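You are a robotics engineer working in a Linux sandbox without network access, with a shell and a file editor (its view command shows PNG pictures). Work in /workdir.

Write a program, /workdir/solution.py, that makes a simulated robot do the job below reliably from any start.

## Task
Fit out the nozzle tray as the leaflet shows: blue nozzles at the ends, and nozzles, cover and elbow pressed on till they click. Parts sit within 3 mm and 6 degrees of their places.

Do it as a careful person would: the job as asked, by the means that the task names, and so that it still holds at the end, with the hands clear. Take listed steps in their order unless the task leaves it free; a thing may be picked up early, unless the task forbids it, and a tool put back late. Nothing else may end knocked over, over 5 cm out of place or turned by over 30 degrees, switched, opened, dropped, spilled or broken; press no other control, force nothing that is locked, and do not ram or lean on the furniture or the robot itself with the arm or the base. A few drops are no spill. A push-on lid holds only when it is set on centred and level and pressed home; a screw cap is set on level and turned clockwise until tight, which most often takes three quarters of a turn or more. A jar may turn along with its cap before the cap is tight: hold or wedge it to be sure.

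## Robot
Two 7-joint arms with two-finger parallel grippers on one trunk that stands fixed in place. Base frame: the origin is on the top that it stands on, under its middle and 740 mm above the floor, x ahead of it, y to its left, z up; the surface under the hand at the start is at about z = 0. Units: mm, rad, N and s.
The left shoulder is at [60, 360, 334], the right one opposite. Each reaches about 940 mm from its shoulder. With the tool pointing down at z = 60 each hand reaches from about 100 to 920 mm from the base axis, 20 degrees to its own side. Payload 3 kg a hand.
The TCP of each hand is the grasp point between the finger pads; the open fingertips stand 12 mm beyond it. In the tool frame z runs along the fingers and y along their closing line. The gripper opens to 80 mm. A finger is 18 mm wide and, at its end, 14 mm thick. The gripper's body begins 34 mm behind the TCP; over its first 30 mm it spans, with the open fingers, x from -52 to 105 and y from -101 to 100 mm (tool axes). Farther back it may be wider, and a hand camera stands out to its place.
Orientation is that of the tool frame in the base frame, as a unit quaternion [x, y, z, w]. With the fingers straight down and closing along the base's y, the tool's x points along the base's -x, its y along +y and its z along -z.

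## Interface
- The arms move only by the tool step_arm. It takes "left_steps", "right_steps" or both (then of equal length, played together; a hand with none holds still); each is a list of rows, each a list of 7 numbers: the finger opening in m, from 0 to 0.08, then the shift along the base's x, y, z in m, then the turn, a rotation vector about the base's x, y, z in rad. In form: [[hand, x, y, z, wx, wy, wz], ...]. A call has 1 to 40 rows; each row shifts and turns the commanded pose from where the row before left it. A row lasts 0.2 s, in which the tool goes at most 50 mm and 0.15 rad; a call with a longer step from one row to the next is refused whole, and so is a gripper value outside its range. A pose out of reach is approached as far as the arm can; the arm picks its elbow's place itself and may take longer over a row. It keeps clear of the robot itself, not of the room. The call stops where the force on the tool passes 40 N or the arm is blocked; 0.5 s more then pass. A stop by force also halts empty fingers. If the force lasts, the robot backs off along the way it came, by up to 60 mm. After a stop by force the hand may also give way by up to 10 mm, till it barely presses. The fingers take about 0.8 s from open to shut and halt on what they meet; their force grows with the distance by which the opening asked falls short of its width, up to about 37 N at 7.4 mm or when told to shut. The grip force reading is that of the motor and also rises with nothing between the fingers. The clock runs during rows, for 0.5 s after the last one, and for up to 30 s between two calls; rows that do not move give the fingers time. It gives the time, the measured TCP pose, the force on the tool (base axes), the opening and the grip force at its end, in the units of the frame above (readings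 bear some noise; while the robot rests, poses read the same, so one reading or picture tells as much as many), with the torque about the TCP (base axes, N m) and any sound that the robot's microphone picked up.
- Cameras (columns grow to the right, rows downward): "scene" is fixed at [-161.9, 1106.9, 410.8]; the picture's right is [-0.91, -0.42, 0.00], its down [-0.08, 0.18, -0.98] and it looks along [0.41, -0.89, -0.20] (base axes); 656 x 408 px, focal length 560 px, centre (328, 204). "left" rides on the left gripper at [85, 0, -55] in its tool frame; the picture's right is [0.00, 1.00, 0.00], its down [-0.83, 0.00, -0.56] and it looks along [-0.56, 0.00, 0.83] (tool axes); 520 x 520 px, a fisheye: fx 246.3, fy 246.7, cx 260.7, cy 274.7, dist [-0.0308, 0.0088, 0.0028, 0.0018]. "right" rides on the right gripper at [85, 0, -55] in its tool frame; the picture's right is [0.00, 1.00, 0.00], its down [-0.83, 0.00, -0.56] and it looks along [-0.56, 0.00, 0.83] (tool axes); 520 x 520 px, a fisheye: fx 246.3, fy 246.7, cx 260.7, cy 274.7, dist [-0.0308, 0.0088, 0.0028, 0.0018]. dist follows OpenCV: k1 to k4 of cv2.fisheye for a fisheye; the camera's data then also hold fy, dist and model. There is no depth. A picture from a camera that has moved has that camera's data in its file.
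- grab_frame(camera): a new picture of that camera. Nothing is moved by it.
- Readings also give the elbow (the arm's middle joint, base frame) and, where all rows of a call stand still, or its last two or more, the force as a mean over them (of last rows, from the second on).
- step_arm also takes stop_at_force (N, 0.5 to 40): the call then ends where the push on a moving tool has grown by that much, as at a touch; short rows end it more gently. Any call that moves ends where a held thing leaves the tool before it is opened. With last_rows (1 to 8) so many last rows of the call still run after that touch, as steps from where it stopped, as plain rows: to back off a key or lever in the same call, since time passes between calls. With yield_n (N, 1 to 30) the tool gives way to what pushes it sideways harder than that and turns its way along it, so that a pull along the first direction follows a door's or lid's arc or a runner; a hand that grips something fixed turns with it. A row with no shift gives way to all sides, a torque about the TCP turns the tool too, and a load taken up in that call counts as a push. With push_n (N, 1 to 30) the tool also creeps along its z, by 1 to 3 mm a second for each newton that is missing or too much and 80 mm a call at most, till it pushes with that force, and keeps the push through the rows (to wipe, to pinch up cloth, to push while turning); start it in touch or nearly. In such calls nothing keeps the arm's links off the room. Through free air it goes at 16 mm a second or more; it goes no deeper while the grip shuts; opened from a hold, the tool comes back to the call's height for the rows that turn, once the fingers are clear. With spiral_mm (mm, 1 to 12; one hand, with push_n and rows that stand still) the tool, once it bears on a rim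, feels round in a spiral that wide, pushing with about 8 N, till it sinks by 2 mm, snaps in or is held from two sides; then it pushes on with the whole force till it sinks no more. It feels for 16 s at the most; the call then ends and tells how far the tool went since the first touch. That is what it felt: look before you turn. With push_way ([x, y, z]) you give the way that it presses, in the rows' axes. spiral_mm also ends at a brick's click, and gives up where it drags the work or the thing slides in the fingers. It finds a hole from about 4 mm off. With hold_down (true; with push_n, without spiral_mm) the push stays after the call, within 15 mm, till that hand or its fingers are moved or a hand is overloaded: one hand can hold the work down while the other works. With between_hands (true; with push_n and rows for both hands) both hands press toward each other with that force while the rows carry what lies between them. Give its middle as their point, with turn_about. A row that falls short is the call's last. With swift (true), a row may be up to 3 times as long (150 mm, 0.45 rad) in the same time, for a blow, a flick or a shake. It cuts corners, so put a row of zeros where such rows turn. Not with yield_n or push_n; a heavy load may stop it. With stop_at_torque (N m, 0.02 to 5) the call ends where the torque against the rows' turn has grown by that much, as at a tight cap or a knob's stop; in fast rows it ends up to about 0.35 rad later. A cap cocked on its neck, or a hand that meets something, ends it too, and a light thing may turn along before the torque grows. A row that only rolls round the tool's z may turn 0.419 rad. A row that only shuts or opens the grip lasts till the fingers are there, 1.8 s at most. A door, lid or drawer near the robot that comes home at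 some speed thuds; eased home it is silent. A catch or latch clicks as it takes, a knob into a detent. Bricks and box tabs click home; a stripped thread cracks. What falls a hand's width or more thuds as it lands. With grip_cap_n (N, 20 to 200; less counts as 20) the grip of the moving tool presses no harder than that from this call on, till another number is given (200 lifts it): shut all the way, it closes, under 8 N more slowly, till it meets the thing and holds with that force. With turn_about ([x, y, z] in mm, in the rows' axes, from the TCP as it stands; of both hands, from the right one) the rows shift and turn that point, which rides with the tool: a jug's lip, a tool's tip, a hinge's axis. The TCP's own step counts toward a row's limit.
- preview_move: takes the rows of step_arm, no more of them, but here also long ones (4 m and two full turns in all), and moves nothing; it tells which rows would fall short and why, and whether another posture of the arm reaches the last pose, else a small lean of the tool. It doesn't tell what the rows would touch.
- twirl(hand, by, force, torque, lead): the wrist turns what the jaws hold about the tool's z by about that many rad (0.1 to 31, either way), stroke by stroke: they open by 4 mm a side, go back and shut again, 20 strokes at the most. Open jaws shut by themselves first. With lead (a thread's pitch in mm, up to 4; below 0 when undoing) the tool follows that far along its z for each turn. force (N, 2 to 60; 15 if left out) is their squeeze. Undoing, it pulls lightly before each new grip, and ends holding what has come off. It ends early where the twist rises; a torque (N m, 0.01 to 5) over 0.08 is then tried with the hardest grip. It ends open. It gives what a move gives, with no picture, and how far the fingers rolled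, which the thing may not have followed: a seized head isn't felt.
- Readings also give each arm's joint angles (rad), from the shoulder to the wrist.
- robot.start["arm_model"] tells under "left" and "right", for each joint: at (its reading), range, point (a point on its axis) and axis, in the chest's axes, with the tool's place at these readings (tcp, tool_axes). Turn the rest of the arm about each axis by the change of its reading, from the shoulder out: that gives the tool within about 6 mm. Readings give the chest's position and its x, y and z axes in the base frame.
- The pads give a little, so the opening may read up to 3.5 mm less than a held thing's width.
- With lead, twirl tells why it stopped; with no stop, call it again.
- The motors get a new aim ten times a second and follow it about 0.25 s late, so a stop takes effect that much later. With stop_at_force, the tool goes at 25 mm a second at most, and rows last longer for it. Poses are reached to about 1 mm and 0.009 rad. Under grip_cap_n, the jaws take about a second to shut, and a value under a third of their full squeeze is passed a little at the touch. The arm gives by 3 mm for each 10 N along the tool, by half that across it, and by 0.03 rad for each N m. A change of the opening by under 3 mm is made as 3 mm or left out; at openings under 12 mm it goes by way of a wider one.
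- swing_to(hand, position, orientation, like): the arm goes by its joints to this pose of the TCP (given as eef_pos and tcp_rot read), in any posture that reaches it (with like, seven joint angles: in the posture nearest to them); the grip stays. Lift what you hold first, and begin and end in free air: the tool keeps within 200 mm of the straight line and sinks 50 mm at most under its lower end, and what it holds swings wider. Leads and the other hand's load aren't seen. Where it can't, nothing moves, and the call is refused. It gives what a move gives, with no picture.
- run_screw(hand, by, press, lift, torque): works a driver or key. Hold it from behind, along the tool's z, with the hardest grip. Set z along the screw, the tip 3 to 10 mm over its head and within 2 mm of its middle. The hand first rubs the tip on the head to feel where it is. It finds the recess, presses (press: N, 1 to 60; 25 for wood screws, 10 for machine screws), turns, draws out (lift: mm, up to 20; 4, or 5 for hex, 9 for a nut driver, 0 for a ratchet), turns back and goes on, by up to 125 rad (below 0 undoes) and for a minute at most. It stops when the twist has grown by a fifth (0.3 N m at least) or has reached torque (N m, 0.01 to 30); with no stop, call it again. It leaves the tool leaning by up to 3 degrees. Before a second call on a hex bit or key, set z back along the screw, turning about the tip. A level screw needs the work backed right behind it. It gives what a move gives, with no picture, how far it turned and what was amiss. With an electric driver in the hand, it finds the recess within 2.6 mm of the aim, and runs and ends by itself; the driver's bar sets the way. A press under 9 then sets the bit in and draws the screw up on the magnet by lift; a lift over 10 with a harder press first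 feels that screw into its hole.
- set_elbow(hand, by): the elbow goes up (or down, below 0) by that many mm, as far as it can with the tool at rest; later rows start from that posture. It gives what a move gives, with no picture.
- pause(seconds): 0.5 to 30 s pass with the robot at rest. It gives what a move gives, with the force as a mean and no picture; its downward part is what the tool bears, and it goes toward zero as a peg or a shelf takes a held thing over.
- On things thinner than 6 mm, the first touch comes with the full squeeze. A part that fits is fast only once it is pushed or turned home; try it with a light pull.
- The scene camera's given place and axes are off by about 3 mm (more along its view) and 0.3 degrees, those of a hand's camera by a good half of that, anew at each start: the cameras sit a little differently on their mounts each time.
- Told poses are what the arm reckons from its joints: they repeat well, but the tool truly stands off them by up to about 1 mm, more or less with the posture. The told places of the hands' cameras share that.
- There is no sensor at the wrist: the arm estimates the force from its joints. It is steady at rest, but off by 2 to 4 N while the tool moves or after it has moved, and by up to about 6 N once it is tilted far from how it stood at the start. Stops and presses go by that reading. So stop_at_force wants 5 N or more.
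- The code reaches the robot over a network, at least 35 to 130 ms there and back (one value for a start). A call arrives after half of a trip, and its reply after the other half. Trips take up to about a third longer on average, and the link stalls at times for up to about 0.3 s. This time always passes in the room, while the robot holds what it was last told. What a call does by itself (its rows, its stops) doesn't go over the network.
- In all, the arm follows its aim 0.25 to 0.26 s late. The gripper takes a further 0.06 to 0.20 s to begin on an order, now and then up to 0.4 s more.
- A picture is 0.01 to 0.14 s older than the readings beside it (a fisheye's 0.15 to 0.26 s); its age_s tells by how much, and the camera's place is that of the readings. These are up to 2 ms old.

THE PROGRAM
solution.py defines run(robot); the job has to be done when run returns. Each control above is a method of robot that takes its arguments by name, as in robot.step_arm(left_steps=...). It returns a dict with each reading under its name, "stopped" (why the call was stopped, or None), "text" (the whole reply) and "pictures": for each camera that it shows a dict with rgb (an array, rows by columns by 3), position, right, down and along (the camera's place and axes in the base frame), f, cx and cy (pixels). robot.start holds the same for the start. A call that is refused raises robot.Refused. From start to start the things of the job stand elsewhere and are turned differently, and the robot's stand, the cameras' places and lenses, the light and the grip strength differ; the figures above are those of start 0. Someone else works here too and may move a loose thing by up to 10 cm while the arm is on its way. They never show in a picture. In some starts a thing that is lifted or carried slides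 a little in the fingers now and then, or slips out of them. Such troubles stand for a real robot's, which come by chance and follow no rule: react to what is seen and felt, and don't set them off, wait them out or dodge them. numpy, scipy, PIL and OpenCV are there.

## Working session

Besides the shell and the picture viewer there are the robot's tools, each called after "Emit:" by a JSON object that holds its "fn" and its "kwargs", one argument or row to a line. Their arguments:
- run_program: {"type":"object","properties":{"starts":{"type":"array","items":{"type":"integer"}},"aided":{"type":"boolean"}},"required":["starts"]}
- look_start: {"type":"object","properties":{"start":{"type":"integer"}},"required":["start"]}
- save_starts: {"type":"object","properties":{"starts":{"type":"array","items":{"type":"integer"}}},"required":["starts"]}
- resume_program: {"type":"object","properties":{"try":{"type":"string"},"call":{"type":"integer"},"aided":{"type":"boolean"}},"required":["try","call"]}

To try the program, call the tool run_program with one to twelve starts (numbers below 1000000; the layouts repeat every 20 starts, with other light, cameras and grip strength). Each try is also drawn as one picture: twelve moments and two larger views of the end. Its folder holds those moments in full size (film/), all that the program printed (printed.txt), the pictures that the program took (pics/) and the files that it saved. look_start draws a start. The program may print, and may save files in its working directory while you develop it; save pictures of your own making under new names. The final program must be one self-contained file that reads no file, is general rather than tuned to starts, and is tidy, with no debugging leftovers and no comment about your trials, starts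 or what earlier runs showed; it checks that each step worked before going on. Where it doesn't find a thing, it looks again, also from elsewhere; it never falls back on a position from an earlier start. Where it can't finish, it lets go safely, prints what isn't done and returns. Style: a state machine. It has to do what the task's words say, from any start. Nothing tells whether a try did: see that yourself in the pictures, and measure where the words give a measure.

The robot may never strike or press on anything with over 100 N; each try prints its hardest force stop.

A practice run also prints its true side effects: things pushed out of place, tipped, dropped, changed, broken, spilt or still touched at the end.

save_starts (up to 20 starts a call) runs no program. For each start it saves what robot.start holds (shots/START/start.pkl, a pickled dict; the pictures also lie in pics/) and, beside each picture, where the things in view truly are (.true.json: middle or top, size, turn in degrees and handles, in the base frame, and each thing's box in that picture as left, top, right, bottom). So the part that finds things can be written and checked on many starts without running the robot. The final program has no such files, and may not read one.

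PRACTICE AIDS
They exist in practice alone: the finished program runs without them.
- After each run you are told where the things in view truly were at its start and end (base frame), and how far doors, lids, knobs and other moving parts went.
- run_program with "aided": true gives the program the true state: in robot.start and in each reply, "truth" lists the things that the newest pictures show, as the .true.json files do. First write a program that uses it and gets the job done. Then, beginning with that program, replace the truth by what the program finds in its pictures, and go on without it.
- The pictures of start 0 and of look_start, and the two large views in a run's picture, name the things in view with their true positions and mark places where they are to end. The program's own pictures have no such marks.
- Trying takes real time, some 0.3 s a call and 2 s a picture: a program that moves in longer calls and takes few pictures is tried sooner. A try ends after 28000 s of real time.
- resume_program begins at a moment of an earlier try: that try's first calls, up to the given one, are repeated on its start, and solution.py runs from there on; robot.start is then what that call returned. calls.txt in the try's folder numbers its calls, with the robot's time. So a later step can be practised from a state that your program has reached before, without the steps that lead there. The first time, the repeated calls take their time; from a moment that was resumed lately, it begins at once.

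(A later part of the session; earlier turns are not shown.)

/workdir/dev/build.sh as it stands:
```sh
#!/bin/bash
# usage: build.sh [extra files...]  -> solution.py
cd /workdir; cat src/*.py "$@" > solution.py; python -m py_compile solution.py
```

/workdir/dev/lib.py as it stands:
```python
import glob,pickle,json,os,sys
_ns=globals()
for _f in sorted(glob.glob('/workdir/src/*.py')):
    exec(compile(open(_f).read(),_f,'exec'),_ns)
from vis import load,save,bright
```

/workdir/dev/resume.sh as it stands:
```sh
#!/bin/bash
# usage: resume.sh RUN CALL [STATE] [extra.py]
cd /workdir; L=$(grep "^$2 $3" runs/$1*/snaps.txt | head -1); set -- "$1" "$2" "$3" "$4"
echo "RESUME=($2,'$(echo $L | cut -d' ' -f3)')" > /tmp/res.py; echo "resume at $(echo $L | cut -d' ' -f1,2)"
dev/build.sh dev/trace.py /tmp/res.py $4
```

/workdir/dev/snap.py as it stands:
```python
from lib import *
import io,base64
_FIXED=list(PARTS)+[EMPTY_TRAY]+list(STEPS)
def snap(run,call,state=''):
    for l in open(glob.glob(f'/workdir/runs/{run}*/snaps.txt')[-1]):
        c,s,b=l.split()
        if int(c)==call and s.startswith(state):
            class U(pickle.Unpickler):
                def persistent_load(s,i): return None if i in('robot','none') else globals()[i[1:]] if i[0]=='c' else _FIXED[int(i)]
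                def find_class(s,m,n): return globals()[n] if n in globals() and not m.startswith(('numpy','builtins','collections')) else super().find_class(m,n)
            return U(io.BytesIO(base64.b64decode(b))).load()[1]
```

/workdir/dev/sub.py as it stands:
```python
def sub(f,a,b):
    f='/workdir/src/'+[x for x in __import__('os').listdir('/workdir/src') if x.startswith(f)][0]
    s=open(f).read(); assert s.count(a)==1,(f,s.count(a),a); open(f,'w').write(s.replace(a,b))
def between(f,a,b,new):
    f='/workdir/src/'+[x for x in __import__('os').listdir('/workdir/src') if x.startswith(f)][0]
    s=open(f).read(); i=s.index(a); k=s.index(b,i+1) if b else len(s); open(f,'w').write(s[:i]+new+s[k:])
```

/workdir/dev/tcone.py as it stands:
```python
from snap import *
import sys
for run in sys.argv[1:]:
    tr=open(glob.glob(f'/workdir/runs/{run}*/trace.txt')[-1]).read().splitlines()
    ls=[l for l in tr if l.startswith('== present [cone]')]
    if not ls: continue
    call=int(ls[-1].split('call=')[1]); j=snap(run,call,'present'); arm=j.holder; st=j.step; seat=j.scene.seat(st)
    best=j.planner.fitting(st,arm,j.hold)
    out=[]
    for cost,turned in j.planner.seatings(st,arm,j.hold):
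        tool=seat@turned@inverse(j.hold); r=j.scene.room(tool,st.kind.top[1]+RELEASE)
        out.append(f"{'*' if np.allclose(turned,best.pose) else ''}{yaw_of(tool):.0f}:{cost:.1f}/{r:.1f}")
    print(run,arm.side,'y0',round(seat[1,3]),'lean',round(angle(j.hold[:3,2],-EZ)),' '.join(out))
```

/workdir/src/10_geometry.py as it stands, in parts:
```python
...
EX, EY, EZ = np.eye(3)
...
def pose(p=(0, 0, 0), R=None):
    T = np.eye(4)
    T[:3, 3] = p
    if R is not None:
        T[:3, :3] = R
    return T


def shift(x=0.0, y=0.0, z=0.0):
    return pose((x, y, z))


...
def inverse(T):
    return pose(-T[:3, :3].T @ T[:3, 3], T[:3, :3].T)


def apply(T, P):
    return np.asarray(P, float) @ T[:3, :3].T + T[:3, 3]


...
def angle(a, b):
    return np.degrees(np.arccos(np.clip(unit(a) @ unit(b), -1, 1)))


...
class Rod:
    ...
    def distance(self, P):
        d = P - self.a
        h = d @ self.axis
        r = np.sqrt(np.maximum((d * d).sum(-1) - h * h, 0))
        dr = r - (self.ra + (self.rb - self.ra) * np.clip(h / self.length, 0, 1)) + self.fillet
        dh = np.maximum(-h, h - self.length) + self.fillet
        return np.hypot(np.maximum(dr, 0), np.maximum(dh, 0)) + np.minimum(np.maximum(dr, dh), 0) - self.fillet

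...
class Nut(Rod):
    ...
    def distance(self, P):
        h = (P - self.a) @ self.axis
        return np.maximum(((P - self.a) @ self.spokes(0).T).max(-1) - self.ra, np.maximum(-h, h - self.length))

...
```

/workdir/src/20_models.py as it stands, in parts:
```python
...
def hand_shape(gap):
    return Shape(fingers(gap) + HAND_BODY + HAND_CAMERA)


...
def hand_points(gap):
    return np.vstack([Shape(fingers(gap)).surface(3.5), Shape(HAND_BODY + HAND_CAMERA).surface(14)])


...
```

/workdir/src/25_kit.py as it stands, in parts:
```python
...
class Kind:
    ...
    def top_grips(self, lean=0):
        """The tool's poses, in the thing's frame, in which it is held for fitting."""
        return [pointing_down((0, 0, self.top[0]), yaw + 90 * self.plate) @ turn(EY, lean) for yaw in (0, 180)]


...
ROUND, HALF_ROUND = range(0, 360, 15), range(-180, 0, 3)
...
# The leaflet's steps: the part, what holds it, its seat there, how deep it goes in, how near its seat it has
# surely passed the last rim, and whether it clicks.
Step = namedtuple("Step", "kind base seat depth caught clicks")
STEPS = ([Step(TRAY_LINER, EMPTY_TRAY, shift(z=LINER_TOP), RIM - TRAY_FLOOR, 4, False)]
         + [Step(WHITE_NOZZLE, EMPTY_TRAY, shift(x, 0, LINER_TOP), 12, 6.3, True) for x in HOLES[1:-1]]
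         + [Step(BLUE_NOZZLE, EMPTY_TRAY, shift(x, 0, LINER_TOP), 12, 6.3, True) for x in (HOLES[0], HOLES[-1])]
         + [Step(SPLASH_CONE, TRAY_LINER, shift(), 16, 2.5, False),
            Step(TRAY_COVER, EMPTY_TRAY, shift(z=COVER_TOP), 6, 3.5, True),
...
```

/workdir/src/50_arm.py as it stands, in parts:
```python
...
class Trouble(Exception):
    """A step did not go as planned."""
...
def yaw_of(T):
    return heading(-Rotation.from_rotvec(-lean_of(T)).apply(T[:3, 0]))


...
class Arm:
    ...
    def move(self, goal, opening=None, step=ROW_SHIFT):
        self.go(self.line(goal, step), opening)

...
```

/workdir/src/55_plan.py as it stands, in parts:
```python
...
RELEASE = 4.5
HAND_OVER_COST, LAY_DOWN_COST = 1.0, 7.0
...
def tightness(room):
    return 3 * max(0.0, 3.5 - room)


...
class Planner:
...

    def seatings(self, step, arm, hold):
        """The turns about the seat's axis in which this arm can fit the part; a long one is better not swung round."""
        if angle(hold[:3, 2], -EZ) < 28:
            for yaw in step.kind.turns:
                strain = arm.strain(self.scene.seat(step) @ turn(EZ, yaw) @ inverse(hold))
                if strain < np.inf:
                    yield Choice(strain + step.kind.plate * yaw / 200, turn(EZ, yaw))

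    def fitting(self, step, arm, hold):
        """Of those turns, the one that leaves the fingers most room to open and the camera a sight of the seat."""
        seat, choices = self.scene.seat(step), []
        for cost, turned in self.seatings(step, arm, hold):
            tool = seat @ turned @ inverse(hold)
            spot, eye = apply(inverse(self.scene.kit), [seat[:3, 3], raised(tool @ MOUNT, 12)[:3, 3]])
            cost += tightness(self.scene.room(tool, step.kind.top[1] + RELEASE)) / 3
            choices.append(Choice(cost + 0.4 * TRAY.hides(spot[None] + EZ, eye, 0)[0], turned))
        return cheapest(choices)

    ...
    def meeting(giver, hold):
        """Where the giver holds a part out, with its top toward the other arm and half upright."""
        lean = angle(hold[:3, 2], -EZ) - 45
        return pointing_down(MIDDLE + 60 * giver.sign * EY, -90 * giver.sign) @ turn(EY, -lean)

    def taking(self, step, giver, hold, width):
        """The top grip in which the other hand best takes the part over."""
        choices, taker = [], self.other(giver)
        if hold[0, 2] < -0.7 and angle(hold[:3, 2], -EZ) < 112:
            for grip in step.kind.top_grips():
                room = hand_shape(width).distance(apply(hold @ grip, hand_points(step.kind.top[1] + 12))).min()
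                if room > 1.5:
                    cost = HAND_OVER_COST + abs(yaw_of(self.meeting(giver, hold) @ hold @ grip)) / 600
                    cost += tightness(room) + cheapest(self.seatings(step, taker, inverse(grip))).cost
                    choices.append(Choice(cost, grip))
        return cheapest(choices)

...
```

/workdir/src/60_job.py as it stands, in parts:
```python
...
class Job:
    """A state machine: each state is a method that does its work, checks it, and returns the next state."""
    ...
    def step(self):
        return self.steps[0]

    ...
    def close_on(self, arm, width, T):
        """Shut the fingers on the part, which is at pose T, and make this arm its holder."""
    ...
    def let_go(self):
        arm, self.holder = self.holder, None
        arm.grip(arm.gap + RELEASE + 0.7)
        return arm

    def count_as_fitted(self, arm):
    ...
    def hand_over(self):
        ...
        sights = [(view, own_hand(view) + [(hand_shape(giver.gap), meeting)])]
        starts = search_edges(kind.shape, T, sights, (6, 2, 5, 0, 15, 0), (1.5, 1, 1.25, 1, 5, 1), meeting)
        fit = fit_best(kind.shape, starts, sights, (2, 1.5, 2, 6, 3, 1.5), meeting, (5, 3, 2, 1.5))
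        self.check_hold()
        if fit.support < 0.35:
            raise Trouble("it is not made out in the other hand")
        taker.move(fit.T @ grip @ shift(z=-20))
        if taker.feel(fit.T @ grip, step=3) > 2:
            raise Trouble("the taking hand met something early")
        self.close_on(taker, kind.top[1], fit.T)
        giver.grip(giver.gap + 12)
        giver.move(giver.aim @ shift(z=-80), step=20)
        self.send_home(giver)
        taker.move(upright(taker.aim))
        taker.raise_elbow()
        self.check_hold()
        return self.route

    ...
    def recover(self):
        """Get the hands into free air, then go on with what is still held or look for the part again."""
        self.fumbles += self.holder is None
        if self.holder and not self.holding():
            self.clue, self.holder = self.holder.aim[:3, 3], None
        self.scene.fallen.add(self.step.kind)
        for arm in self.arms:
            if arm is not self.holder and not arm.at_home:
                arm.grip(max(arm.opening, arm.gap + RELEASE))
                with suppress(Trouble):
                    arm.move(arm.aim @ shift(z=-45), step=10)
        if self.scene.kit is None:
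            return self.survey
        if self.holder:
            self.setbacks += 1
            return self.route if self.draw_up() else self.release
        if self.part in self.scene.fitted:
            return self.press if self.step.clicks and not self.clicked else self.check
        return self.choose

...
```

```bash
cd /workdir; sed -n 312,420p runs/059_start68/trace.txt | cut -c1-200; echo; sed -n 530,562p runs/059_start78/trace.txt | cut -c1-200
```

```text
   part [380.1 112.5  20.5] up=False sc=0.85 grip right cost 7.8 M w32.2 o44 at [380.1 112.5  26.5] yaw -180 lean 0 room 4.5 cpu 0.0
== search [white nozzle] t=429.4 call=172
   joints right [ 330. -600.  300.] yaw 0 lean 0 [-0.3 -0.6 -0.4  2.7 -0.3  1.  -0.5]
   joints left [440. 113. 190.] yaw 0 lean 0 [-0.3 -0.1  0.9  2.5  0.1  0.6  0.5]
   view 36 left look_over tool [440.2 113.  189.9] aimerr [ 0.1  0.3 -0.1]
== choose [white nozzle] t=439.4 call=175
   part [413.9  26.8  19.6] up=False sc=0.80 grip right cost 5.2 w16.0 o28 at [410.7  32.6  25.6] yaw -61 lean 0 room 3.6 cpu 1.7
== inspect [white nozzle] t=439.4 call=175
   joints left [330. 600. 300.] yaw -0 lean 0 [-0.7 -0.5 -0.   2.7 -0.   1.  -0.7]
   joints right [465.  -4. 105.] yaw -31 lean 0 [ 0.4  0.4  0.3  2.3 -0.2  0.5  1.4]
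   view 37 right inspect tool [465.7  -5.1 105.4] aimerr [ 0.3 -0.4  0.2]
   fit inspect drip sup 0.83 at [413.7  28.6  18.7] d [ 1.5 -1.3 -0.9]
   part [415.2  25.5  19.4] up=False sc=0.83 grip right cost 5.7 w16.0 o28 at [412.2  31.3  25.4] yaw -62 lean 0 room 3.4 cpu 3.6
== approach [white nozzle] t=452.7 call=178
   joints right [412.  31.  67.] yaw -62 lean 0 [ 0.7  0.4  0.1  2.3 -0.1  0.4  2. ]
   view 38 right approach tool [412.3  31.   67.9] aimerr [ 0.1 -0.3  0.3]
   fit approach drip sup 0.87 at [413.4  27.8  19.5] d [0.2 0.5 0.2]
== pick [white nozzle] t=458.6 call=180
   joints right [412.  30.  60.] yaw -62 lean 0 [ 0.7  0.4  0.1  2.3 -0.1  0.4  2. ]
   feel right {'stop_at_force': 8} at [412.8  29.7  26. ] goal [412.   30.4  25.5] F [-1.6, -0.5, 2.6] gap 28.2   
   grip right  at [412.8  29.7  25.9] goal [412.   30.4  25.5] F [-1.6, -0.5, 2.7] gap 14.7   
   joints right [413.  30.  56.] yaw -62 lean 0 [ 0.9  0.4 -0.1  2.3  0.1  0.4  1.8]
== route [white nozzle] t=465.8 call=184
== hand_over [white nozzle] t=465.8 call=184
   joints right [410. -60. 135.] yaw 90 lean 0 [ 0.5  0.1  0.2  2.5 -0.   0.5 -0.8]
   joints right [410. -60. 135.] yaw 90 lean 45 [ 0.2  0.1  0.4  2.6  1.6  0.6 -2.5]
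   swing left [-0.7 -0.5 -0.   2.7 -0.   1.  -0.7] -> [-1.3  1.   1.9  2.6 -0.7  0.5  1.1] err [0.1 0.2 0.2]
   joints left [410. -18. 169.] yaw -0 lean 45 [-0.7  0.8  1.2  2.6 -0.7 -0.1  1. ]
   view 39 left hand_over tool [410.3 -18.1 169.4] aimerr [-0.1  0.1  0.1]
   fit hand_over drip sup 0.83 at [409.  -56.8 131.1] d [-0.4  0.5  0.6]
   joints left [408. -29. 160.] yaw 1 lean 45 [-0.6  0.7  1.1  2.6 -0.7 -0.1  1. ]
   feel left {'stop_at_force': 8} at [408.8 -42.5 145.1] goal [408.6 -42.7 145.3] F [0.9, 1.8, 2.5] gap 32.5   
   grip left  at [409.  -42.8 145.6] goal [408.6 -42.7 145.3] F [1.5, -0.4, 4.4] gap 17.9   
   !! Trouble the fingers closed to 17.9 mm, not on 16 mm
== recover [white nozzle] t=490.0 call=192
   grip left  at [409.  -42.8 145.5] goal [408.6 -42.7 145.3] F [0.6, 1.1, 2.1] gap 22.9   
   joints left [408. -11. 177.] yaw 1 lean 45 [-0.7  0.7  1.2  2.6 -0.7 -0.1  1. ]
   joints right [411. -61. 166.] yaw 90 lean 45 [ 0.2  0.   0.4  2.6  1.6  0.6 -2.4]
== route [white nozzle] t=495.0 call=195
== hand_over [white nozzle] t=495.0 call=195
   joints left [392. -11. 233.] yaw 1 lean 18 [-0.9  0.5  1.7  2.5 -0.6  0.6  1.2]
   slide left  at [392.1 -11.  232.6] goal [380.  -11.1 270. ] F [0.8, 1.0, 1.2] gap 22.9  out of reach 
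   joints left [408. -11. 177.] yaw 1 lean 45 [-0.7  0.8  1.2  2.6 -0.8 -0.1  1. ]
   !! Trouble the left arm was halted: out of reach
== recover [white nozzle] t=498.0 call=197
   grip left  at [407.2 -11.8 176.8] goal [407.8 -11.1 177.2] F [0.4, -0.1, 0.9] gap 26.9   
   joints left [407.  21. 209.] yaw 1 lean 45 [-1.   0.8  1.4  2.7 -0.8  0.1  1. ]
   joints right [411. -61. 196.] yaw 90 lean 45 [ 0.2 -0.1  0.4  2.6  1.5  0.6 -2.2]
== route [white nozzle] t=502.3 call=200
== hand_over [white nozzle] t=502.3 call=200
   joints left [380.  20. 270.] yaw 1 lean 0 [-1.1  0.5  1.9  2.4 -0.6  1.   1.2]
   swing left [-1.1  0.5  1.9  2.4 -0.6  1.   1.2] -> [ 0.8 -0.2  0.   2.4  0.   0.9  0.8] err [0.2 0.  0.4]
   joints left [330. 600. 300.] yaw -0 lean 0 [ 0.1 -0.8 -0.8  2.7 -0.6  1.1 -0.3]
   joints right [410. -60. 135.] yaw 90 lean 0 [ 0.3  0.1  0.4  2.5 -0.1  0.5 -0.8]
   joints right [410. -60. 135.] yaw 90 lean 45 [-0.1  0.1  0.7  2.6  1.6  0.5 -2.5]
   swing left [ 0.1 -0.8 -0.8  2.7 -0.6  1.1 -0.3] -> [-1.3  1.   1.9  2.6 -0.7  0.5  1.1] err [0.  0.3 0.4]
   joints left [410. -17. 169.] yaw 0 lean 45 [-0.7  0.8  1.2  2.6 -0.7 -0.1  1. ]
   view 40 left hand_over tool [409.8 -17.  168.8] aimerr [-0.4  0.1 -0. ]
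   fit hand_over drip sup 0.83 at [409.3 -55.9 130.5] d [-0.9  1.9 -0.6]
   joints left [409. -28. 159.] yaw 2 lean 44 [-0.6  0.7  1.1  2.6 -0.7 -0.1  1. ]
   feel left {'stop_at_force': 8} at [409.6 -41.6 145.6] goal [408.9 -41.9 144.9] F [2.4, 1.8, 0.7] gap 31.8   
   grip left  at [409.4 -41.9 145.7] goal [408.9 -41.9 144.9] F [2.5, 1.1, 1.4] gap 17.9   
   !! Trouble the fingers closed to 17.9 mm, not on 16 mm
== recover [white nozzle] t=532.9 call=211
   grip left  at [409.1 -41.7 145.2] goal [408.9 -41.9 144.9] F [2.6, 1.4, 0.9] gap 22.9   
   joints left [408. -11. 177.] yaw 2 lean 44 [-0.7  0.7  1.2  2.6 -0.7 -0.1  1. ]
   joints right [410. -59. 165.] yaw 90 lean 45 [-0.1  0.   0.7  2.6  1.6  0.6 -2.4]
== route [white nozzle] t=537.7 call=214
== hand_over [white nozzle] t=537.7 call=214
   joints left [392. -10. 231.] yaw 2 lean 19 [-0.9  0.5  1.7  2.5 -0.6  0.5  1.2]
   slide left  at [392.2 -10.  231. ] goal [380.  -10.5 270. ] F [1.0, 0.7, 1.4] gap 22.9  out of reach 
   joints left [408. -10. 178.] yaw 2 lean 44 [-0.7  0.7  1.2  2.6 -0.7 -0.1  1.1]
   !! Trouble the left arm was halted: out of reach
== recover [white nozzle] t=540.7 call=216
   grip left  at [407.7 -11.1 177.4] goal [408.1 -10.5 177.6] F [-0.2, 1.5, 1.1] gap 27.8   
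   joints left [407.  21. 210.] yaw 2 lean 44 [-1.   0.8  1.4  2.7 -0.8  0.1  1. ]
   joints right [410. -59. 195.] yaw 90 lean 45 [-0.1 -0.1  0.7  2.6  1.5  0.7 -2.2]
== route [white nozzle] t=545.2 call=219
== lay_down [white nozzle] t=545.2 call=219
   joints left [380.  21. 270.] yaw 2 lean 0 [-1.1  0.5  1.9  2.4 -0.5  1.   1.3]
   swing left [-1.1  0.5  1.9  2.4 -0.5  1.   1.3] -> [ 0.8 -0.2  0.1  2.4  0.   0.9  0.8] err [0.1 0.2 0.2]
   joints left [330. 600. 300.] yaw -0 lean 0 [ 0.1 -0.8 -0.8  2.7 -0.6  1.1 -0.3]
   joints right [436.  27.  41.] yaw 28 lean 0 [ 0.6  0.5  0.2  2.2 -0.2  0.4  0.5]
   feel right {'stop_at_force': 8} at [436.5  27.4  25.2] goal [435.7  27.2  25.4] F [-0.7, 0.2, 0.6] gap 14.6   
   grip right  at [436.5  27.3  25.2] goal [435.7  27.2  25.4] F [-1.4, 1.2, 0.8] gap 19.5   
   joints right [436.  27.  55.] yaw 28 lean 0 [ 0.6  0.5  0.2  2.2 -0.2  0.4  0.5]
== choose [white nozzle] t=564.9 call=226
   part [440.6  29.8  20. ] up=False sc=1.00 grip right cost 1.2 w8.0 o20 at [426.9  22.4  25.9] yaw 28 lean 0 room 3.9 cpu 1.1
== inspect [white nozzle] t=564.9 call=226
   joints right [493.  58. 105.] yaw 28 lean 0 [ 0.6  0.5  0.2  2.  -0.2  0.6  0.4]
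   view 41 right inspect tool [494.   59.1 105.1] aimerr [0.2 0.4 0. ]
   fit inspect drip sup 0.80 at [437.7  28.5  19.4] d [ 0.3  0.3 -0.6]
   part [440.8  30.1  19.7] up=False sc=0.82 grip right cost 1.5 w8.0 o20 at [427.   22.8  25.6] yaw 28 lean 0 room 3.6 cpu 1.9
== approach [white nozzle] t=568.1 call=228
   joints right [427.  23.  68.] yaw 28 lean 0 [ 0.6  0.4  0.2  2.3 -0.2  0.4  0.5]
   view 42 right approach tool [426.4  22.7  67. ] aimerr [-0.6 -0.  -0.4]
   fit approach drip sup 0.87 at [438.   28.5  19.9] d [0.3 0.1 0.2]
== pick [white nozzle] t=572.1 call=230
   joints right [427.  23.  60.] yaw 28 lean 0 [ 0.6  0.5  0.2  2.3 -0.2  0.4  0.5]
   feel right {'stop_at_force': 8} at [427.6  23.2  26. ] goal [427.4  22.9  25.9] F [-1.5, -0.1, 0.7] gap 19.5   
   grip right  at [427.5  23.2  26. ] goal [427.4  22.9  25.9] F [-1.6, 0.0, 0.7] gap 6.7   
   joints right [427.  23.  56.] yaw 28 lean 0 [ 0.6  0.5  0.2  2.3 -0.2  0.4  0.5]
== route [white nozzle] t=579.4 call=234
== hand_over [white nozzle] t=579.4 call=234
   joints right [410. -60. 135.] yaw 90 lean 0 [ 0.3  0.1  0.4  2.5 -0.1  0.5 -0.8]
   joints right [410. -60. 135.] yaw 90 lean 45 [-0.1  0.1  0.7  2.6  1.6  0.5 -2.5]
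   swing left [ 0.1 -0.8 -0.8  2.7 -0.6  1.1 -0.3] -> [-1.3  1.   1.9  2.6 -0.7  0.5  1.1] err [0.3 0.3 0.3]
   joints left [410. -11. 176.] yaw 0 lean 45 [-0.7  0.8  1.2  2.6 -0.8 -0.   1. ]
   view 43 left hand_over tool [410.3 -10.5 176.1] aimerr [0.1 0.3 0.3]

   part [384.7 177.8  19.7] up=False sc=0.85 grip right cost 3.1 w16.0 o28 at [378.9 174.6  25.7] yaw 29 lean 0 room 3.7 cpu 1.3
== inspect [blue nozzle] t=753.7 call=307
   joints left [250.  13. 270.] yaw -120 lean 0 [-1.   0.7  2.1  2.6 -0.7  1.1 -0.5]
   swing left [-1.   0.7  2.1  2.6 -0.7  1.1 -0.5] -> [ 1.  -0.4  0.   2.6  0.   0.9 -1. ] err [ 0.2 -0.  -0. ]
   joints left [330. 600. 300.] yaw -0 lean 0 [-0.2 -0.6 -0.5  2.7 -0.3  1.  -0.4]
   joints right [437. 207. 105.] yaw 29 lean 0 [ 0.8  0.7  0.3  1.7 -0.2  0.8  0.6]
   view 55 right inspect tool [436.7 205.9 104.2] aimerr [-0.5 -0.1 -0.6]
   fit inspect drip sup 0.83 at [382.2 175.9  17. ] d [ 0.6 -0.1 -2.7]
   part [385.  177.4  18.9] up=False sc=0.82 grip right cost 5.1 w16.0 o28 at [379.2 174.3  24.8] yaw 29 lean 0 room 2.8 cpu 2.5
== approach [blue nozzle] t=771.6 call=312
   joints right [379. 174.  67.] yaw 29 lean 0 [ 0.8  0.6  0.3  1.9 -0.3  0.6  0.7]
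   view 56 right approach tool [379.1 173.9  65.9] aimerr [-0.  -0.3 -0.2]
   fit approach drip sup 0.88 at [382.6 176.1  19.1] d [-0.1 -0.1  0.2]
== pick [blue nozzle] t=775.9 call=314
   joints right [380. 175.  59.] yaw 28 lean 0 [ 0.8  0.7  0.2  1.9 -0.3  0.6  0.7]
   feel right {'stop_at_force': 8} at [380.3 174.9  25.1] goal [380.  174.7  25.1] F [0.5, -1.1, 1.1] gap 27.8   
   grip right  at [380.4 174.7  25.1] goal [380.  174.7  25.1] F [-0.2, -1.8, 1.3] gap 14.5   
   joints right [380. 175.  55.] yaw 29 lean 0 [ 0.8  0.7  0.2  1.9 -0.3  0.6  0.7]
== route [blue nozzle] t=782.8 call=318
== hand_over [blue nozzle] t=782.8 call=318
   joints right [410. -60. 135.] yaw 90 lean 0 [ 0.2  0.1  0.5  2.5 -0.1  0.5 -0.8]
   joints right [410. -60. 135.] yaw 90 lean 45 [-0.2  0.2  0.8  2.6  1.6  0.5 -2.5]
   swing left [-0.2 -0.6 -0.5  2.7 -0.3  1.  -0.4] -> [-1.3  1.   1.9  2.6 -0.7  0.5  1.1] err [0.2 0.  0.4]
   joints left [411. -17. 169.] yaw -0 lean 45 [-0.7  0.8  1.2  2.6 -0.7 -0.   1. ]
   view 57 left hand_over tool [410.8 -17.7 168.6] aimerr [-0.2 -0.4 -0.2]
   fit hand_over drip sup 0.81 at [409.7 -57.4 131.1] d [ 0.1  0.4 -0.5]
   joints left [409. -29. 159.] yaw -0 lean 45 [-0.6  0.8  1.1  2.6 -0.7 -0.1  1. ]
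   feel left {'stop_at_force': 8} at [409.2 -42.7 145.4] goal [409.4 -43.2 145.2] F [-1.5, 1.9, -1.8] gap 31.9   
   grip left  at [409.  -43.5 145.8] goal [409.4 -43.2 145.2] F [-1.9, -0.6, 1.3] gap 17.8   
   !! Trouble the fingers closed to 17.8 mm, not on 16 mm
== recover [blue nozzle] t=804.5 call=326
   grip left  at [409.1 -43.  145.4] goal [409.4 -43.2 145.2] F [-0.9, 1.8, -2.0] gap 21.8   
   joints left [409. -11. 177.] yaw -0 lean 45 [-0.7  0.8  1.2  2.6 -0.7 -0.1  1. ]
```

```bash
cd /workdir; rm -rf /tmp/src_bak5; cp -r src /tmp/src_bak5; cat > /tmp/ed.py <<'E'
from sub import *
sub('55_','''    def seatings(self, step, arm, hold):
        """The turns about the seat's axis in which this arm can fit the part; a long one is better not swung round."""
        if angle(hold[:3, 2], -EZ) < 28:
            for yaw in step.kind.turns:
''','''    def seatings(self, step, arm, hold, fine=False):
        """The turns about the seat's axis in which this arm can fit the part; a long one is better not swung round."""
        if angle(hold[:3, 2], -EZ) < 28:
            for yaw in range(0, 360, 5) if fine and step.kind.turns == ROUND else step.kind.turns:
''')
sub('55_','''        for cost, turned in self.seatings(step, arm, hold):
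            tool = seat @ turned @ inverse(hold)
''','''        for cost, turned in self.seatings(step, arm, hold, fine=True):
            tool = seat @ turned @ inverse(hold)
''')
sub('55_','''            cost += tightness(self.scene.room(tool, step.kind.top[1] + RELEASE)) / 3
''','''            room = self.scene.room(tool, step.kind.top[1] + RELEASE)
            cost += tightness(room) / 3 + 3 * (room < 0)
''')
sub('55_','''            for grip in step.kind.top_grips():
                room = hand_shape(width).distance(apply(hold @ grip, hand_points(step.kind.top[1] + 12))).min()
                if room > 1.5:
                    cost = HAND_OVER_COST + abs(yaw_of(self.meeting(giver, hold) @ hold @ grip)) / 600
''','''            for full, back in product(step.kind.top_grips(), (0, 1.5)):
                grip = full @ shift(z=-back)
                room = hand_shape(width).distance(apply(hold @ grip, hand_points(step.kind.top[1] + 12))).min()
                if room > 3:
                    cost = HAND_OVER_COST + 2 * back + abs(yaw_of(self.meeting(giver, hold) @ hold @ grip)) / 600
''')
sub('60_','''        arm, self.holder = self.holder, None
        arm.grip(arm.gap + RELEASE + 0.7)
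        return arm
''','''        """Open the holder's fingers a little; where they come up against something, they stop pressing on it."""
        arm, self.holder = self.holder, None
        if arm.grip(arm.gap + RELEASE + 0.7) < arm.opening - 2:
            arm.grip(arm.gap - 0.4)
        return arm
''')
sub('60_','arm.move(arm.aim @ shift(z=-45), step=10)','arm.move(arm.aim @ shift(z=-80), step=10)')
E
cd dev; PYTHONPATH=. python /tmp/ed.py; sed -i 's/j.planner.seatings(st,arm,j.hold)/j.planner.seatings(st,arm,j.hold,True)/; s/        out.append(f/        if r>0: out.append(f/' tcone.py; python tcone.py 059_start76 059_start73 059_start66 059_start67 058_start60 058_start61 058_start62
cat > ttake.py <<'E'
from snap import *
import sys
for f in sorted(glob.glob('/workdir/runs/05[789]*/trace.txt')):
    run=f.split('/')[-2]
    for l in open(f):
        if l.startswith('== hand_over'):
            call=int(l.split('call=')[1]); j=snap(run,call,'hand_over'); st=j.step
            rs=[hand_shape(j.held_gap).distance(apply(j.hold@g,hand_points(st.kind.top[1]+12))).min() for g in st.kind.top_grips()]
            c=j.planner.taking(st,j.holder,j.hold,j.held_gap)
            print(run,call,st.kind.name,j.held_gap,np.round(rs,1),round(c.cost,1),None if c.pose is None else c.pose[2,3].round(1))
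E
python ttake.py | awk '{print}' | grep -v "nozzle [67]\.. .* 20.0"
```

```text
059_start76 left y0 -211 lean 15 -140:0.1/0.0 -40:0.6/0.3 -35:0.5/0.7 *140:0.3/0.3 145:0.2/0.7
059_start73 left y0 -213 lean 1 -145:0.1/1.4 -140:0.1/0.9 -40:0.4/0.9 *-35:0.2/1.9 30:2.3/0.4 35:2.7/1.4 140:0.5/0.9 145:0.3/2.0 150:0.2/0.3
059_start66 right y0 -10 lean 1 30:0.2/0.2 35:0.2/2.4 40:0.2/1.0 140:0.1/1.2 *145:0.1/2.6 150:0.1/0.5 -145:0.3/2.4 -140:0.3/1.0 -40:1.8/1.2 -35:1.4/2.6 -30:1.1/1.2
059_start67 left y0 -111 lean 1 -150:0.1/0.5 *-145:0.1/2.4 -140:0.1/0.9 -40:0.2/0.9 -35:0.2/2.0 35:1.9/2.0 40:2.2/0.9 140:0.3/0.9 145:0.3/2.0 150:0.2/1.0
058_start60 left y0 -110 lean 1 150:0.2/1.2 -150:0.1/1.0 *-145:0.1/2.2 -140:0.1/0.6 -40:0.2/0.7 -35:0.2/1.9 30:1.5/1.0 35:1.9/2.2 40:2.2/0.6 140:0.3/0.7 145:0.3/2.0
058_start61 left y0 -110 lean 0 140:0.3/1.2 145:0.3/1.3 150:0.2/1.0 *-150:0.1/1.8 -145:0.1/1.3 -140:0.1/1.2 -40:0.2/1.2 -35:0.2/1.3 -30:0.2/1.8 30:1.6/0.9 35:1.9/1.3 40:2.2/1.2
058_start62 left y0 -109 lean 1 140:0.3/1.4 145:0.3/1.9 150:0.2/0.0 -145:0.1/1.7 -140:0.1/1.4 -40:0.2/1.4 *-35:0.2/1.9 -30:0.2/0.1 35:1.9/1.7 40:2.2/1.4
057_start63 389 elbow 10.6 [5.6 5.6] 1.4 22.0
057_start72 446 elbow 10.9 [4.2 4.2] 1.4 22.0
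057_start72 459 elbow 10.9 [3.8 3.8] 1.4 22.0
058_start60 445 elbow 10.8 [4.4 4.4] 1.4 22.0
058_start61 293 blue nozzle 14.7 [2.8 2.8] 4.0 21.5
058_start61 414 cone 26.7 [4.1 4.1] 1.0 20.5
058_start61 497 elbow 10.7 [4.6 4.6] 1.4 22.0
058_start64 424 elbow 10.7 [5.7 5.7] 3.1 22.0
058_start65 450 elbow 10.6 [4.2 4.2] 1.4 22.0
058_start79 448 elbow 10.6 [3.6 3.6] 1.4 22.0
059_start66 95 white nozzle 14.6 [3. 3.] 2.5 20.0
059_start66 466 elbow 10.8 [4.7 4.7] 1.3 22.0
059_start66 482 elbow 10.3 [15.2 15.2] 1.3 22.0
059_start66 512 elbow 10.6 [5.3 5.3] 1.3 22.0
059_start67 538 elbow 10.6 [6.5 6.5] 1.4 22.0
059_start68 184 white nozzle 14.7 [2.3 2.3] 4.9 21.5
059_start68 195 white nozzle 14.7 [2.3 2.3] 4.9 21.5
059_start68 200 white nozzle 14.7 [2.3 2.3] 4.9 21.5
059_start68 214 white nozzle 14.7 [2.3 2.3] 4.9 21.5
059_start68 457 elbow 10.7 [6.2 6.2] 3.1 22.0
059_start73 187 white nozzle 14.8 [2.1 2.1] 4.2 21.5
059_start73 431 elbow 10.8 [3.6 3.6] 1.4 22.0
059_start78 94 white nozzle 14.5 [3. 3.] 4.0 21.5
059_start78 318 blue nozzle 14.5 [3. 3.] 4.0 21.5
059_start78 329 blue nozzle 14.5 [3. 3.] 4.0 21.5
059_start78 334 blue nozzle 14.5 [3. 3.] 4.0 21.5
059_start78 348 blue nozzle 14.5 [3. 3.] 4.0 21.5
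059_start78 500 elbow 10.7 [2. 2.] inf None
```

```bash
cd /workdir; cat > /tmp/ed.py <<'E'
from sub import *
sub('55_','''            for full, back in product(step.kind.top_grips(), (0, 1.5)):
                grip = full @ shift(z=-back)
                room = hand_shape(width).distance(apply(hold @ grip, hand_points(step.kind.top[1] + 12))).min()
                if room > 3:
                    cost = HAND_OVER_COST + 2 * back + abs(yaw_of(self.meeting(giver, hold) @ hold @ grip)) / 600
''','''            for grip in step.kind.top_grips():
                room = hand_shape(width).distance(apply(hold @ grip, hand_points(step.kind.top[1] + 12))).min()
                if room > 1.5:
                    cost = HAND_OVER_COST + abs(yaw_of(self.meeting(giver, hold) @ hold @ grip)) / 600
''')
sub('60_','''            raise Trouble("the taking hand met something early")
        self.close_on(taker, kind.top[1], fit.T)
''','''            raise Trouble("the taking hand met something early")
        if taker.grip(0) > kind.top[1] + 0.8:
            # It has caught the giver's pads: it takes a little less of the part.
            taker.grip(kind.top[1] + 12)
            taker.move(taker.aim @ shift(z=-2.5))
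        self.close_on(taker, kind.top[1], fit.T)
''')
E
cd dev; PYTHONPATH=. python /tmp/ed.py; cd ..; cat dev/inject*.py | head -60; dev/resume.sh 059_start76 417 release
cat > /tmp/stop.py <<'E'

_bs=Job.begin_step
def begin_step(self):
    _bs(self)
    if _JOB[0] is not None: self.steps=[]
Job.begin_step=begin_step
E
dev/resume.sh 059_start76 417 release /tmp/stop.py
```

```text
# dev only: let go of carried things at random, to practise the recovery
_RNG=[None]; _fol2=Arm.follow; _DROPPED={}
P_DROP={'plate':0.35,'small':0.22}
def follow2(self,path,opening=None,**o):
    j=_JOB[0]
    if _RNG[0] is None: _RNG[0]=np.random.default_rng(int(abs(self.robot.start['left_eef_pos'][0]*10+self.robot.start['right_eef_pos'][1]*1000))+SEED)
    if j and j.holder is self and len(path)>3 and not o and opening is None and sys._getframe(2).f_code.co_name=='go' and sys._getframe(3).f_code.co_name=='travel':
        k=j.part.kind
        if _RNG[0].random()<P_DROP['plate' if k.plate else 'small'] and _DROPPED.get(len(j.steps),0)<1:
            _DROPPED[len(j.steps)]=1
            n=int(_RNG[0].integers(1,len(path)-1)); _fol2(self,path[:n]+[path[n-1]]); tp('   INJECT drop',k.name,self.aim[:3,3].round())
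            _fol2(self,[self.aim],self.gap+12); r=_fol2(self,[raised(self.aim,1)],0); r['halted']='injected drop'; return r
    return _fol2(self,path,opening,**o)
Arm.follow=follow2
SEED=0
_ph=Job.push_home; _FAST=set()
def push_home(self):
    r=_ph(self)
    if not self.part.kind.plate and len(self.steps) not in _FAST and _RNG[0].random()<0.2:
        _FAST.add(len(self.steps)); tp('   INJECT fast'); raise Trouble('injected: fast')
    return r
Job.push_home=push_home

# dev only: only the plates, dropped at random
STEPS[:]=[s for s in STEPS if s.kind.plate]
_RNG=[None]; _fol2=Arm.follow; _DROPPED={}
def follow2(self,path,opening=None,**o):
    j=_JOB[0]
    if _RNG[0] is None: _RNG[0]=np.random.default_rng(int(abs(self.robot.start['left_eef_pos'][0]*10+self.robot.start['right_eef_pos'][1]*1000))+SEED)
    if j and j.holder is self and len(path)>3 and not o and opening is None and sys._getframe(2).f_code.co_name=='go' and sys._getframe(3).f_code.co_name in('travel','present'):
        k=j.part.kind
        if _RNG[0].random()<0.65 and _DROPPED.get(len(j.steps),0)<3:
            _DROPPED[len(j.steps)]=_DROPPED.get(len(j.steps),0)+1
            n=int(_RNG[0].integers(max(1,len(path)//3),len(path)-1)); _fol2(self,path[:n]+[path[n-1]]); tp('   INJECT drop',k.name,self.aim[:3,3].round())
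            _fol2(self,[self.aim],self.gap+12); r=_fol2(self,[raised(self.aim,1)],0); r['halted']='injected drop'; return r
    return _fol2(self,path,opening,**o)
Arm.follow=follow2
SEED=0

# dev only: small parts dropped at random
_RNG=[None]; _fol2=Arm.follow; _DROPPED={}
def follow2(self,path,opening=None,**o):
    j=_JOB[0]
    if _RNG[0] is None: _RNG[0]=np.random.default_rng(int(abs(self.robot.start['left_eef_pos'][0]*10+self.robot.start['right_eef_pos'][1]*1000))+SEED)
    if j and j.holder is self and len(path)>3 and not o and opening is None and sys._getframe(2).f_code.co_name=='go' and sys._getframe(3).f_code.co_name in('travel','present') and sys._getframe(3).f_code.co_name!='x':
        k=j.part.kind
        if not k.plate and _RNG[0].random()<0.3 and _DROPPED.get(len(j.steps),0)<2:
            _DROPPED[len(j.steps)]=_DROPPED.get(len(j.steps),0)+1
            n=int(_RNG[0].integers(max(1,len(path)//3),len(path)-1)); _fol2(self,path[:n]+[path[n-1]]); tp('   INJECT drop',k.name,self.aim[:3,3].round())
            _fol2(self,[self.aim],self.gap+12); r=_fol2(self,[raised(self.aim,1)],0); r['halted']='injected drop'; return r
    return _fol2(self,path,opening,**o)
Arm.follow=follow2
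SEED=0
resume at 417 release
resume at 417 release
```

Emit:
{"fn": "resume_program", "kwargs": {
  "try": "059_start76",
  "call": 417
}}

```text
start 76: the program ran to its end; ended at 1076 s after 61 calls; force stops 0; side effects: wt tray is still touched; picture: runs/060_start76/film.png
truly, at the start (base frame, mm): tray liner middle [440.0, -20.0, 30.0], turned -90.0 degrees; splash cone middle [330.0, -410.0, 23.0], turned 2.0 degrees; white drip nozzle middle [340.0, 153.0, 20.0], turned 175.0 degrees; white drip nozzle middle [315.0, 60.0, 20.0], turned 49.0 degrees; blue drip nozzle middle [369.0, 97.0, 20.0], turned -11.0 degrees; white drip nozzle middle [377.0, -31.0, 20.0], turned -128.0 degrees; white drip nozzle middle [381.0, -108.0, 20.0], turned 130.0 degrees; blue drip nozzle middle [340.0, -76.0, 28.0], turned -90.0 degrees; tray cover middle [440.0, -400.0, 25.0], turned -90.0 degrees; feed elbow middle [348.0, -490.0, 20.0], turned 142.0 degrees; tray leaflet middle [626.0, -249.0, 133.0], turned -90.0 degrees; tray kit board middle [335.0, -210.0, 16.0], turned -90.0 degrees; nozzle tray middle [250.0, -210.0, 35.0], turned -90.0 degrees
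truly, at the end (base frame, mm): tray liner middle [328.0, 601.0, 285.0], turned 1.0 degrees; splash cone middle [330.0, 601.0, 290.0], turned 94.0 degrees; white drip nozzle middle [292.0, 600.0, 292.0], turned -159.0 degrees; white drip nozzle middle [404.0, 601.0, 262.0], turned -136.0 degrees; blue drip nozzle middle [447.0, 602.0, 250.0], turned -105.0 degrees; white drip nozzle middle [362.0, 601.0, 273.0], turned -161.0 degrees; white drip nozzle middle [250.0, 600.0, 303.0], turned -136.0 degrees; tray cover middle [440.0, -400.0, 25.0], turned -90.0 degrees; feed elbow middle [348.0, -490.0, 20.0], turned 142.0 degrees; nozzle tray middle [326.0, 601.0, 280.0], turned 1.0 degrees
cone: it does not sit in its seat
cone: it is not where it was seen
No cone is to be seen within reach.
Not done: cone, cover, elbow
```

```bash
cd /workdir; head -14 runs/060_start76/trace.txt | cut -c1-200
```

```text
== release [cone] t=905.6 call=417
   grip left  at [ 249.6 -209.9   54.6] goal [ 250.7 -209.9   50.7] F [-1.0, 0.4, 0.0] gap 28.9   
   grip left  at [ 249.6 -210.    54.7] goal [ 250.7 -209.9   50.7] F [-0.9, 0.2, -0.4] gap 27.0   
   joints left [ 251. -210.   75.] yaw -91 lean 15 [ 0.8  0.6  0.4  2.2 -0.4  0.2 -0.1]
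== check_tray [cone] t=911.0 call=420
   joints left [ 251. -210.  100.] yaw -91 lean 0 [ 0.8  0.6  0.5  2.  -0.4  0.7 -0.1]
   view 0 left check_tray tool [ 250.4 -209.7   99.3] aimerr [-0.2  0.2 -0.6]
   fit lifted_end None sup 0.17 at [ 248.1 -213.3   -0.4] d [ 0.1 -1.  -0.4]
   fit lifted_end None sup 0.18 at [ 249.  -217.1   13. ] d [-0.  -0.3  0.8]
   fit lifted_end None sup 0.20 at [ 249.1 -211.2   11.9] d [0.1 0.7 0.2]
== check [cone] t=912.2 call=422
   joints left [ 251. -210.  100.] yaw -91 lean 0 [ 0.8  0.6  0.5  2.  -0.4  0.7 -0.1]
   view 1 left check tool [ 250.2 -209.9  100. ] aimerr [-0.3  0.   0.1]
   fit check cone sup 0.31 at [ 248.5 -213.3   33.7] d [-0.   0.   0.2]
```

```bash
cd /workdir; cat > /tmp/ed.py <<'E'
from sub import *
sub('60_','''        """Open the holder's fingers a little; where they come up against something, they stop pressing on it."""
        arm, self.holder = self.holder, None
        if arm.grip(arm.gap + RELEASE + 0.7) < arm.opening - 2:
            arm.grip(arm.gap - 0.4)
        return arm
''','''        arm, self.holder = self.holder, None
        arm.grip(arm.gap + RELEASE + 0.7)
        return arm
''')
sub('25_','''# surely passed the last rim, and whether it clicks.
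Step = namedtuple("Step", "kind base seat depth caught clicks")
''','''# surely passed the last rim, whether it clicks, and how far the hand may lean and still open there.
Step = namedtuple("Step", "kind base seat depth caught clicks lean", defaults=[28])
''')
sub('25_','shift(), 16, 2.5, False),','shift(), 16, 2.5, False, 9),')
sub('55_','if angle(hold[:3, 2], -EZ) < 28:','if angle(hold[:3, 2], -EZ) < step.lean:')
E
cd dev; PYTHONPATH=. python /tmp/ed.py; python tplan.py 56 53 | tail -30; cd ..; dev/resume.sh 059_start76 385 choose /tmp/stop.py
```

```text
start 56
  M white [ 382. -108.   20.] ax -49 l c7.7 w32.3 o44 z1.8 yaw -160 lean 0 room 3.8 fit inf take inf 6.8s lay 0.2 [416.  10.  20.] 0.2s
  M white [378. -32.  20.] ax 56 r c7.9 w32.3 o44 z1.8 yaw 170 lean 0 room 3.8 fit inf take inf 5.0s lay 0.1 [417.  11.  20.] 0.1s
  M white [314.  58.  20.] ax -133 r c9.3 w24.2 o36 z1.4 yaw -180 lean 0 room 3.4 fit inf take inf 3.6s lay 0.4 [416.   9.  20.] 0.1s
    cone [ 331. -412.   22.] ax -160 r c14.7 w28.0 o40 z8.0 yaw 105 lean 15 room 5.5 fit inf take inf 0.6s lay 0.1 [420.  10.  12.] 0.1s
    cover [ 442. -402.   16.] ax 1 r c7.1 w24.0 o36 z12.6 yaw 0 lean 0 room 3.5 fit inf take inf 0.1s lay 3.0 [ 421. -290.   22.] 2.8s
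start 53
  M blue  [378. -53.  20.] ax 65 l c8.3 w32.2 o44 z1.4 yaw -180 lean 0 room 3.4 fit inf take inf 1.7s lay 0.9 [399. -12.  21.] 0.2s
    cover [ 469. -339.   17.] ax 8 r c7.1 w24.0 o36 z12.8 yaw 2 lean 0 room 3.5 fit inf take inf 0.2s lay 3.0 [ 421. -290.   22.] 3.1s
resume at 385 choose
```

Emit:
{"fn": "resume_program", "kwargs": {
  "try": "059_start76",
  "call": 385
}}

```text
start 76: the program ran to its end; ended at 937 s after 37 calls; force stops 0; side effects: none; picture: runs/061_start76/film.png
truly, at the start (base frame, mm): tray liner middle [440.0, -20.0, 30.0], turned -90.0 degrees; splash cone middle [330.0, -410.0, 23.0], turned 2.0 degrees; white drip nozzle middle [340.0, 153.0, 20.0], turned 175.0 degrees; white drip nozzle middle [315.0, 60.0, 20.0], turned 49.0 degrees; blue drip nozzle middle [369.0, 97.0, 20.0], turned -11.0 degrees; white drip nozzle middle [377.0, -31.0, 20.0], turned -128.0 degrees; white drip nozzle middle [381.0, -108.0, 20.0], turned 130.0 degrees; blue drip nozzle middle [340.0, -76.0, 28.0], turned -90.0 degrees; tray cover middle [440.0, -400.0, 25.0], turned -90.0 degrees; feed elbow middle [348.0, -490.0, 20.0], turned 142.0 degrees; tray leaflet middle [626.0, -249.0, 133.0], turned -90.0 degrees; tray kit board middle [335.0, -210.0, 16.0], turned -90.0 degrees; nozzle tray middle [250.0, -210.0, 35.0], turned -90.0 degrees
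truly, at the end (base frame, mm): tray liner middle [251.0, -211.0, 40.0], turned -90.0 degrees; splash cone middle [252.0, -211.0, 45.0], turned -68.0 degrees; white drip nozzle middle [250.0, -174.0, 37.0], turned 110.0 degrees; white drip nozzle middle [250.0, -291.0, 37.0], turned 132.0 degrees; blue drip nozzle middle [250.0, -335.0, 37.0], turned 164.0 degrees; white drip nozzle middle [250.0, -247.0, 37.0], turned 108.0 degrees; white drip nozzle middle [250.0, -130.0, 37.0], turned 132.0 degrees; blue drip nozzle middle [251.0, -87.0, 38.0], turned -105.0 degrees; tray cover middle [440.0, -400.0, 25.0], turned -90.0 degrees; feed elbow middle [348.0, -490.0, 20.0], turned 142.0 degrees
The tray is fitted out.
```

```bash
cd /workdir; grep -v "joints\|push left\|push right" runs/061_start76/trace.txt | cut -c1-190; dev/build.sh dev/trace.py
```

```text
== choose [cone] t=850.1 call=385
   part [ 329.7 -412.2   22.3] up=True sc=0.93 grip right cost 14.8 w28.0 o40 at [ 330.1 -412.1   32.2] yaw 105 lean 15 room 5.4 cpu 0.7
== inspect [cone] t=850.1 call=385
   swing left [-2.6  1.3  2.1  2.6 -1.   1.6  0.1] -> [-0.7 -0.5 -0.   2.7 -0.   1.  -0.7] err [ 0.2 -0.4 -0.4]
   view 0 right inspect tool [ 399.8 -341.6  104.3] aimerr [-0.4 -0.1 -0.5]
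   fit inspect cone sup 0.92 at [ 329.9 -411.9   12.5] d [-0.2  0.2  0.8]
   part [ 329.8 -411.9   22.9] up=True sc=0.94 grip right cost 14.9 w28.0 o40 at [ 329.7 -411.8   32.9] yaw 105 lean 15 room 6.0 cpu 3.3
== approach [cone] t=865.6 call=389
   view 1 right approach tool [ 330.3 -412.3   74.8] aimerr [ 0.4 -0.3 -0.2]
   fit approach cone sup 0.92 at [ 329.6 -411.6   12.3] d [-0.1  0.2 -0.1]
== pick [cone] t=872.2 call=391
   feel right {'stop_at_force': 8} at [ 329.4 -411.7   33.1] goal [ 329.7 -411.5   32.8] F [0.2, -0.6, -1.3] gap 39.9   
   grip right  at [ 329.4 -411.7   33.1] goal [ 329.7 -411.5   32.8] F [-0.1, -0.5, -1.5] gap 26.6   
== route [cone] t=879.1 call=395
== lay_down [cone] t=879.1 call=395
   feel right {'stop_at_force': 8} at [419.3   8.4  32.8] goal [419.    8.7  31.9] F [-1.5, 0.8, 2.4] gap 26.6   
   grip right  at [419.2   8.5  31.9] goal [419.    8.7  31.9] F [-0.1, 1.3, -0.7] gap 31.5   
== choose [cone] t=889.2 call=399
   part [418.9   8.8  22.6] up=True sc=1.00 grip left cost 0.0 w28.0 o40 at [418.8   8.8  32.6] yaw -90 lean 0 room 5.9 cpu 0.2
== inspect [cone] t=889.2 call=399
   view 2 left inspect tool [419.5 -51.3 105.5] aimerr [ 0.4 -0.1  0.4]
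   fit inspect cone sup 0.92 at [418.7   9.6  12.5] d [-0.1  0.8  0.4]
   part [418.9  10.1  22.9] up=True sc=0.93 grip left cost 0.0 w28.0 o40 at [418.8   9.6  32.9] yaw -90 lean 0 room 5.9 cpu 1.0
== approach [cone] t=897.8 call=402
   view 3 left approach tool [418.8   9.6  75.1] aimerr [-0.  -0.1  0.1]
   fit approach cone sup 0.90 at [418.    9.8  11.9] d [ 0.2  0.2 -0.5]
== pick [cone] t=900.6 call=404
   feel left {'stop_at_force': 8} at [418.5   8.9  33.2] goal [417.9   9.3  32.4] F [-0.1, 0.4, 0.2] gap 40.3   
   grip left  at [418.5   8.9  33.2] goal [417.9   9.3  32.4] F [-0.1, 0.4, 0.3] gap 26.6   
== route [cone] t=907.6 call=408
== present [cone] t=907.6 call=408
   view 4 left measure tool [ 219.4 -232.   122.7] aimerr [0.2 0.  0.6]
   fit find_in_hand cone sup 0.86 at [ 220.3 -231.3  101.2] d [ 0.   0.  -0.2]
   fit find_in_hand cone sup 0.90 at [ 220.3 -231.3  101.1] d [-0.  -0.  -0.1]
   hold [ 0.9 -0.1 21.5] change [ 0.  -0.   0.2] [0.  0.2 0.1]
   fit find_seat liner sup 0.89 at [ 250.1 -211.3   34.2] d [0.1 0.1 0.2]
   feel left {'stop_at_force': 8} at [ 249.3 -212.2   80.4] goal [ 249.2 -211.9   79.7] F [0.5, 0.7, 0.1] gap 26.6   
   view 5 left measure tool [ 249.4 -212.    80.4] aimerr [ 0.2 -0.1  0.7]
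   fit find_in_hand cone sup 0.69 at [ 250.4 -211.4   58.9] d [ 0.1 -0.  -0. ]
   fit find_in_hand cone sup 0.67 at [ 250.8 -211.1   59.2] d [-0.4 -0.3 -0.7]
   hold [ 1.   0.  21.5] change [0.  0.1 0. ] [-0.2 -0.  -0.1]
   fit find_seat liner sup 0.83 at [ 249.9 -211.3   33.5] d [-0.1 -0.  -0.5]
== insert [cone] t=915.5 call=413
   feel left {'stop_at_force': 8} at [ 249.4 -212.1   55.1] goal [ 248.9 -212.    54. ] F [0.7, 1.7, 1.7] gap 26.6   
== push_home [cone] t=921.6 call=415
== release [cone] t=921.6 call=415
   grip left  at [ 249.4 -212.1   54.1] goal [ 248.9 -212.    54. ] F [0.6, 1.2, -1.0] gap 31.5   
== check_tray [cone] t=924.1 call=417
   view 6 left check_tray tool [ 249.5 -212.2  100.3] aimerr [ 0.6 -0.1  0.2]
   fit lifted_end None sup 0.62 at [ 249.5 -210.7   -0.3] d [-0.5  0.6 -0.3]
   fit lifted_end None sup 0.64 at [ 250.  -210.7   -0.3] d [-0.1  0.8 -3. ]
   fit lifted_end None sup 0.41 at [ 249.4 -209.9    1.1] d [-0.6 -0.7 -1.6]
== check [cone] t=925.1 call=419
   view 7 left check tool [ 249.5 -212.2  100.2] aimerr [ 0.5 -0.1  0.2]
   fit check cone sup 0.88 at [ 251.2 -211.2   34.7] d [0.2 0.1 1.2]
== choose [] t=930.6 call=421
== finish [] t=930.6 call=421
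END 937.4 []
```

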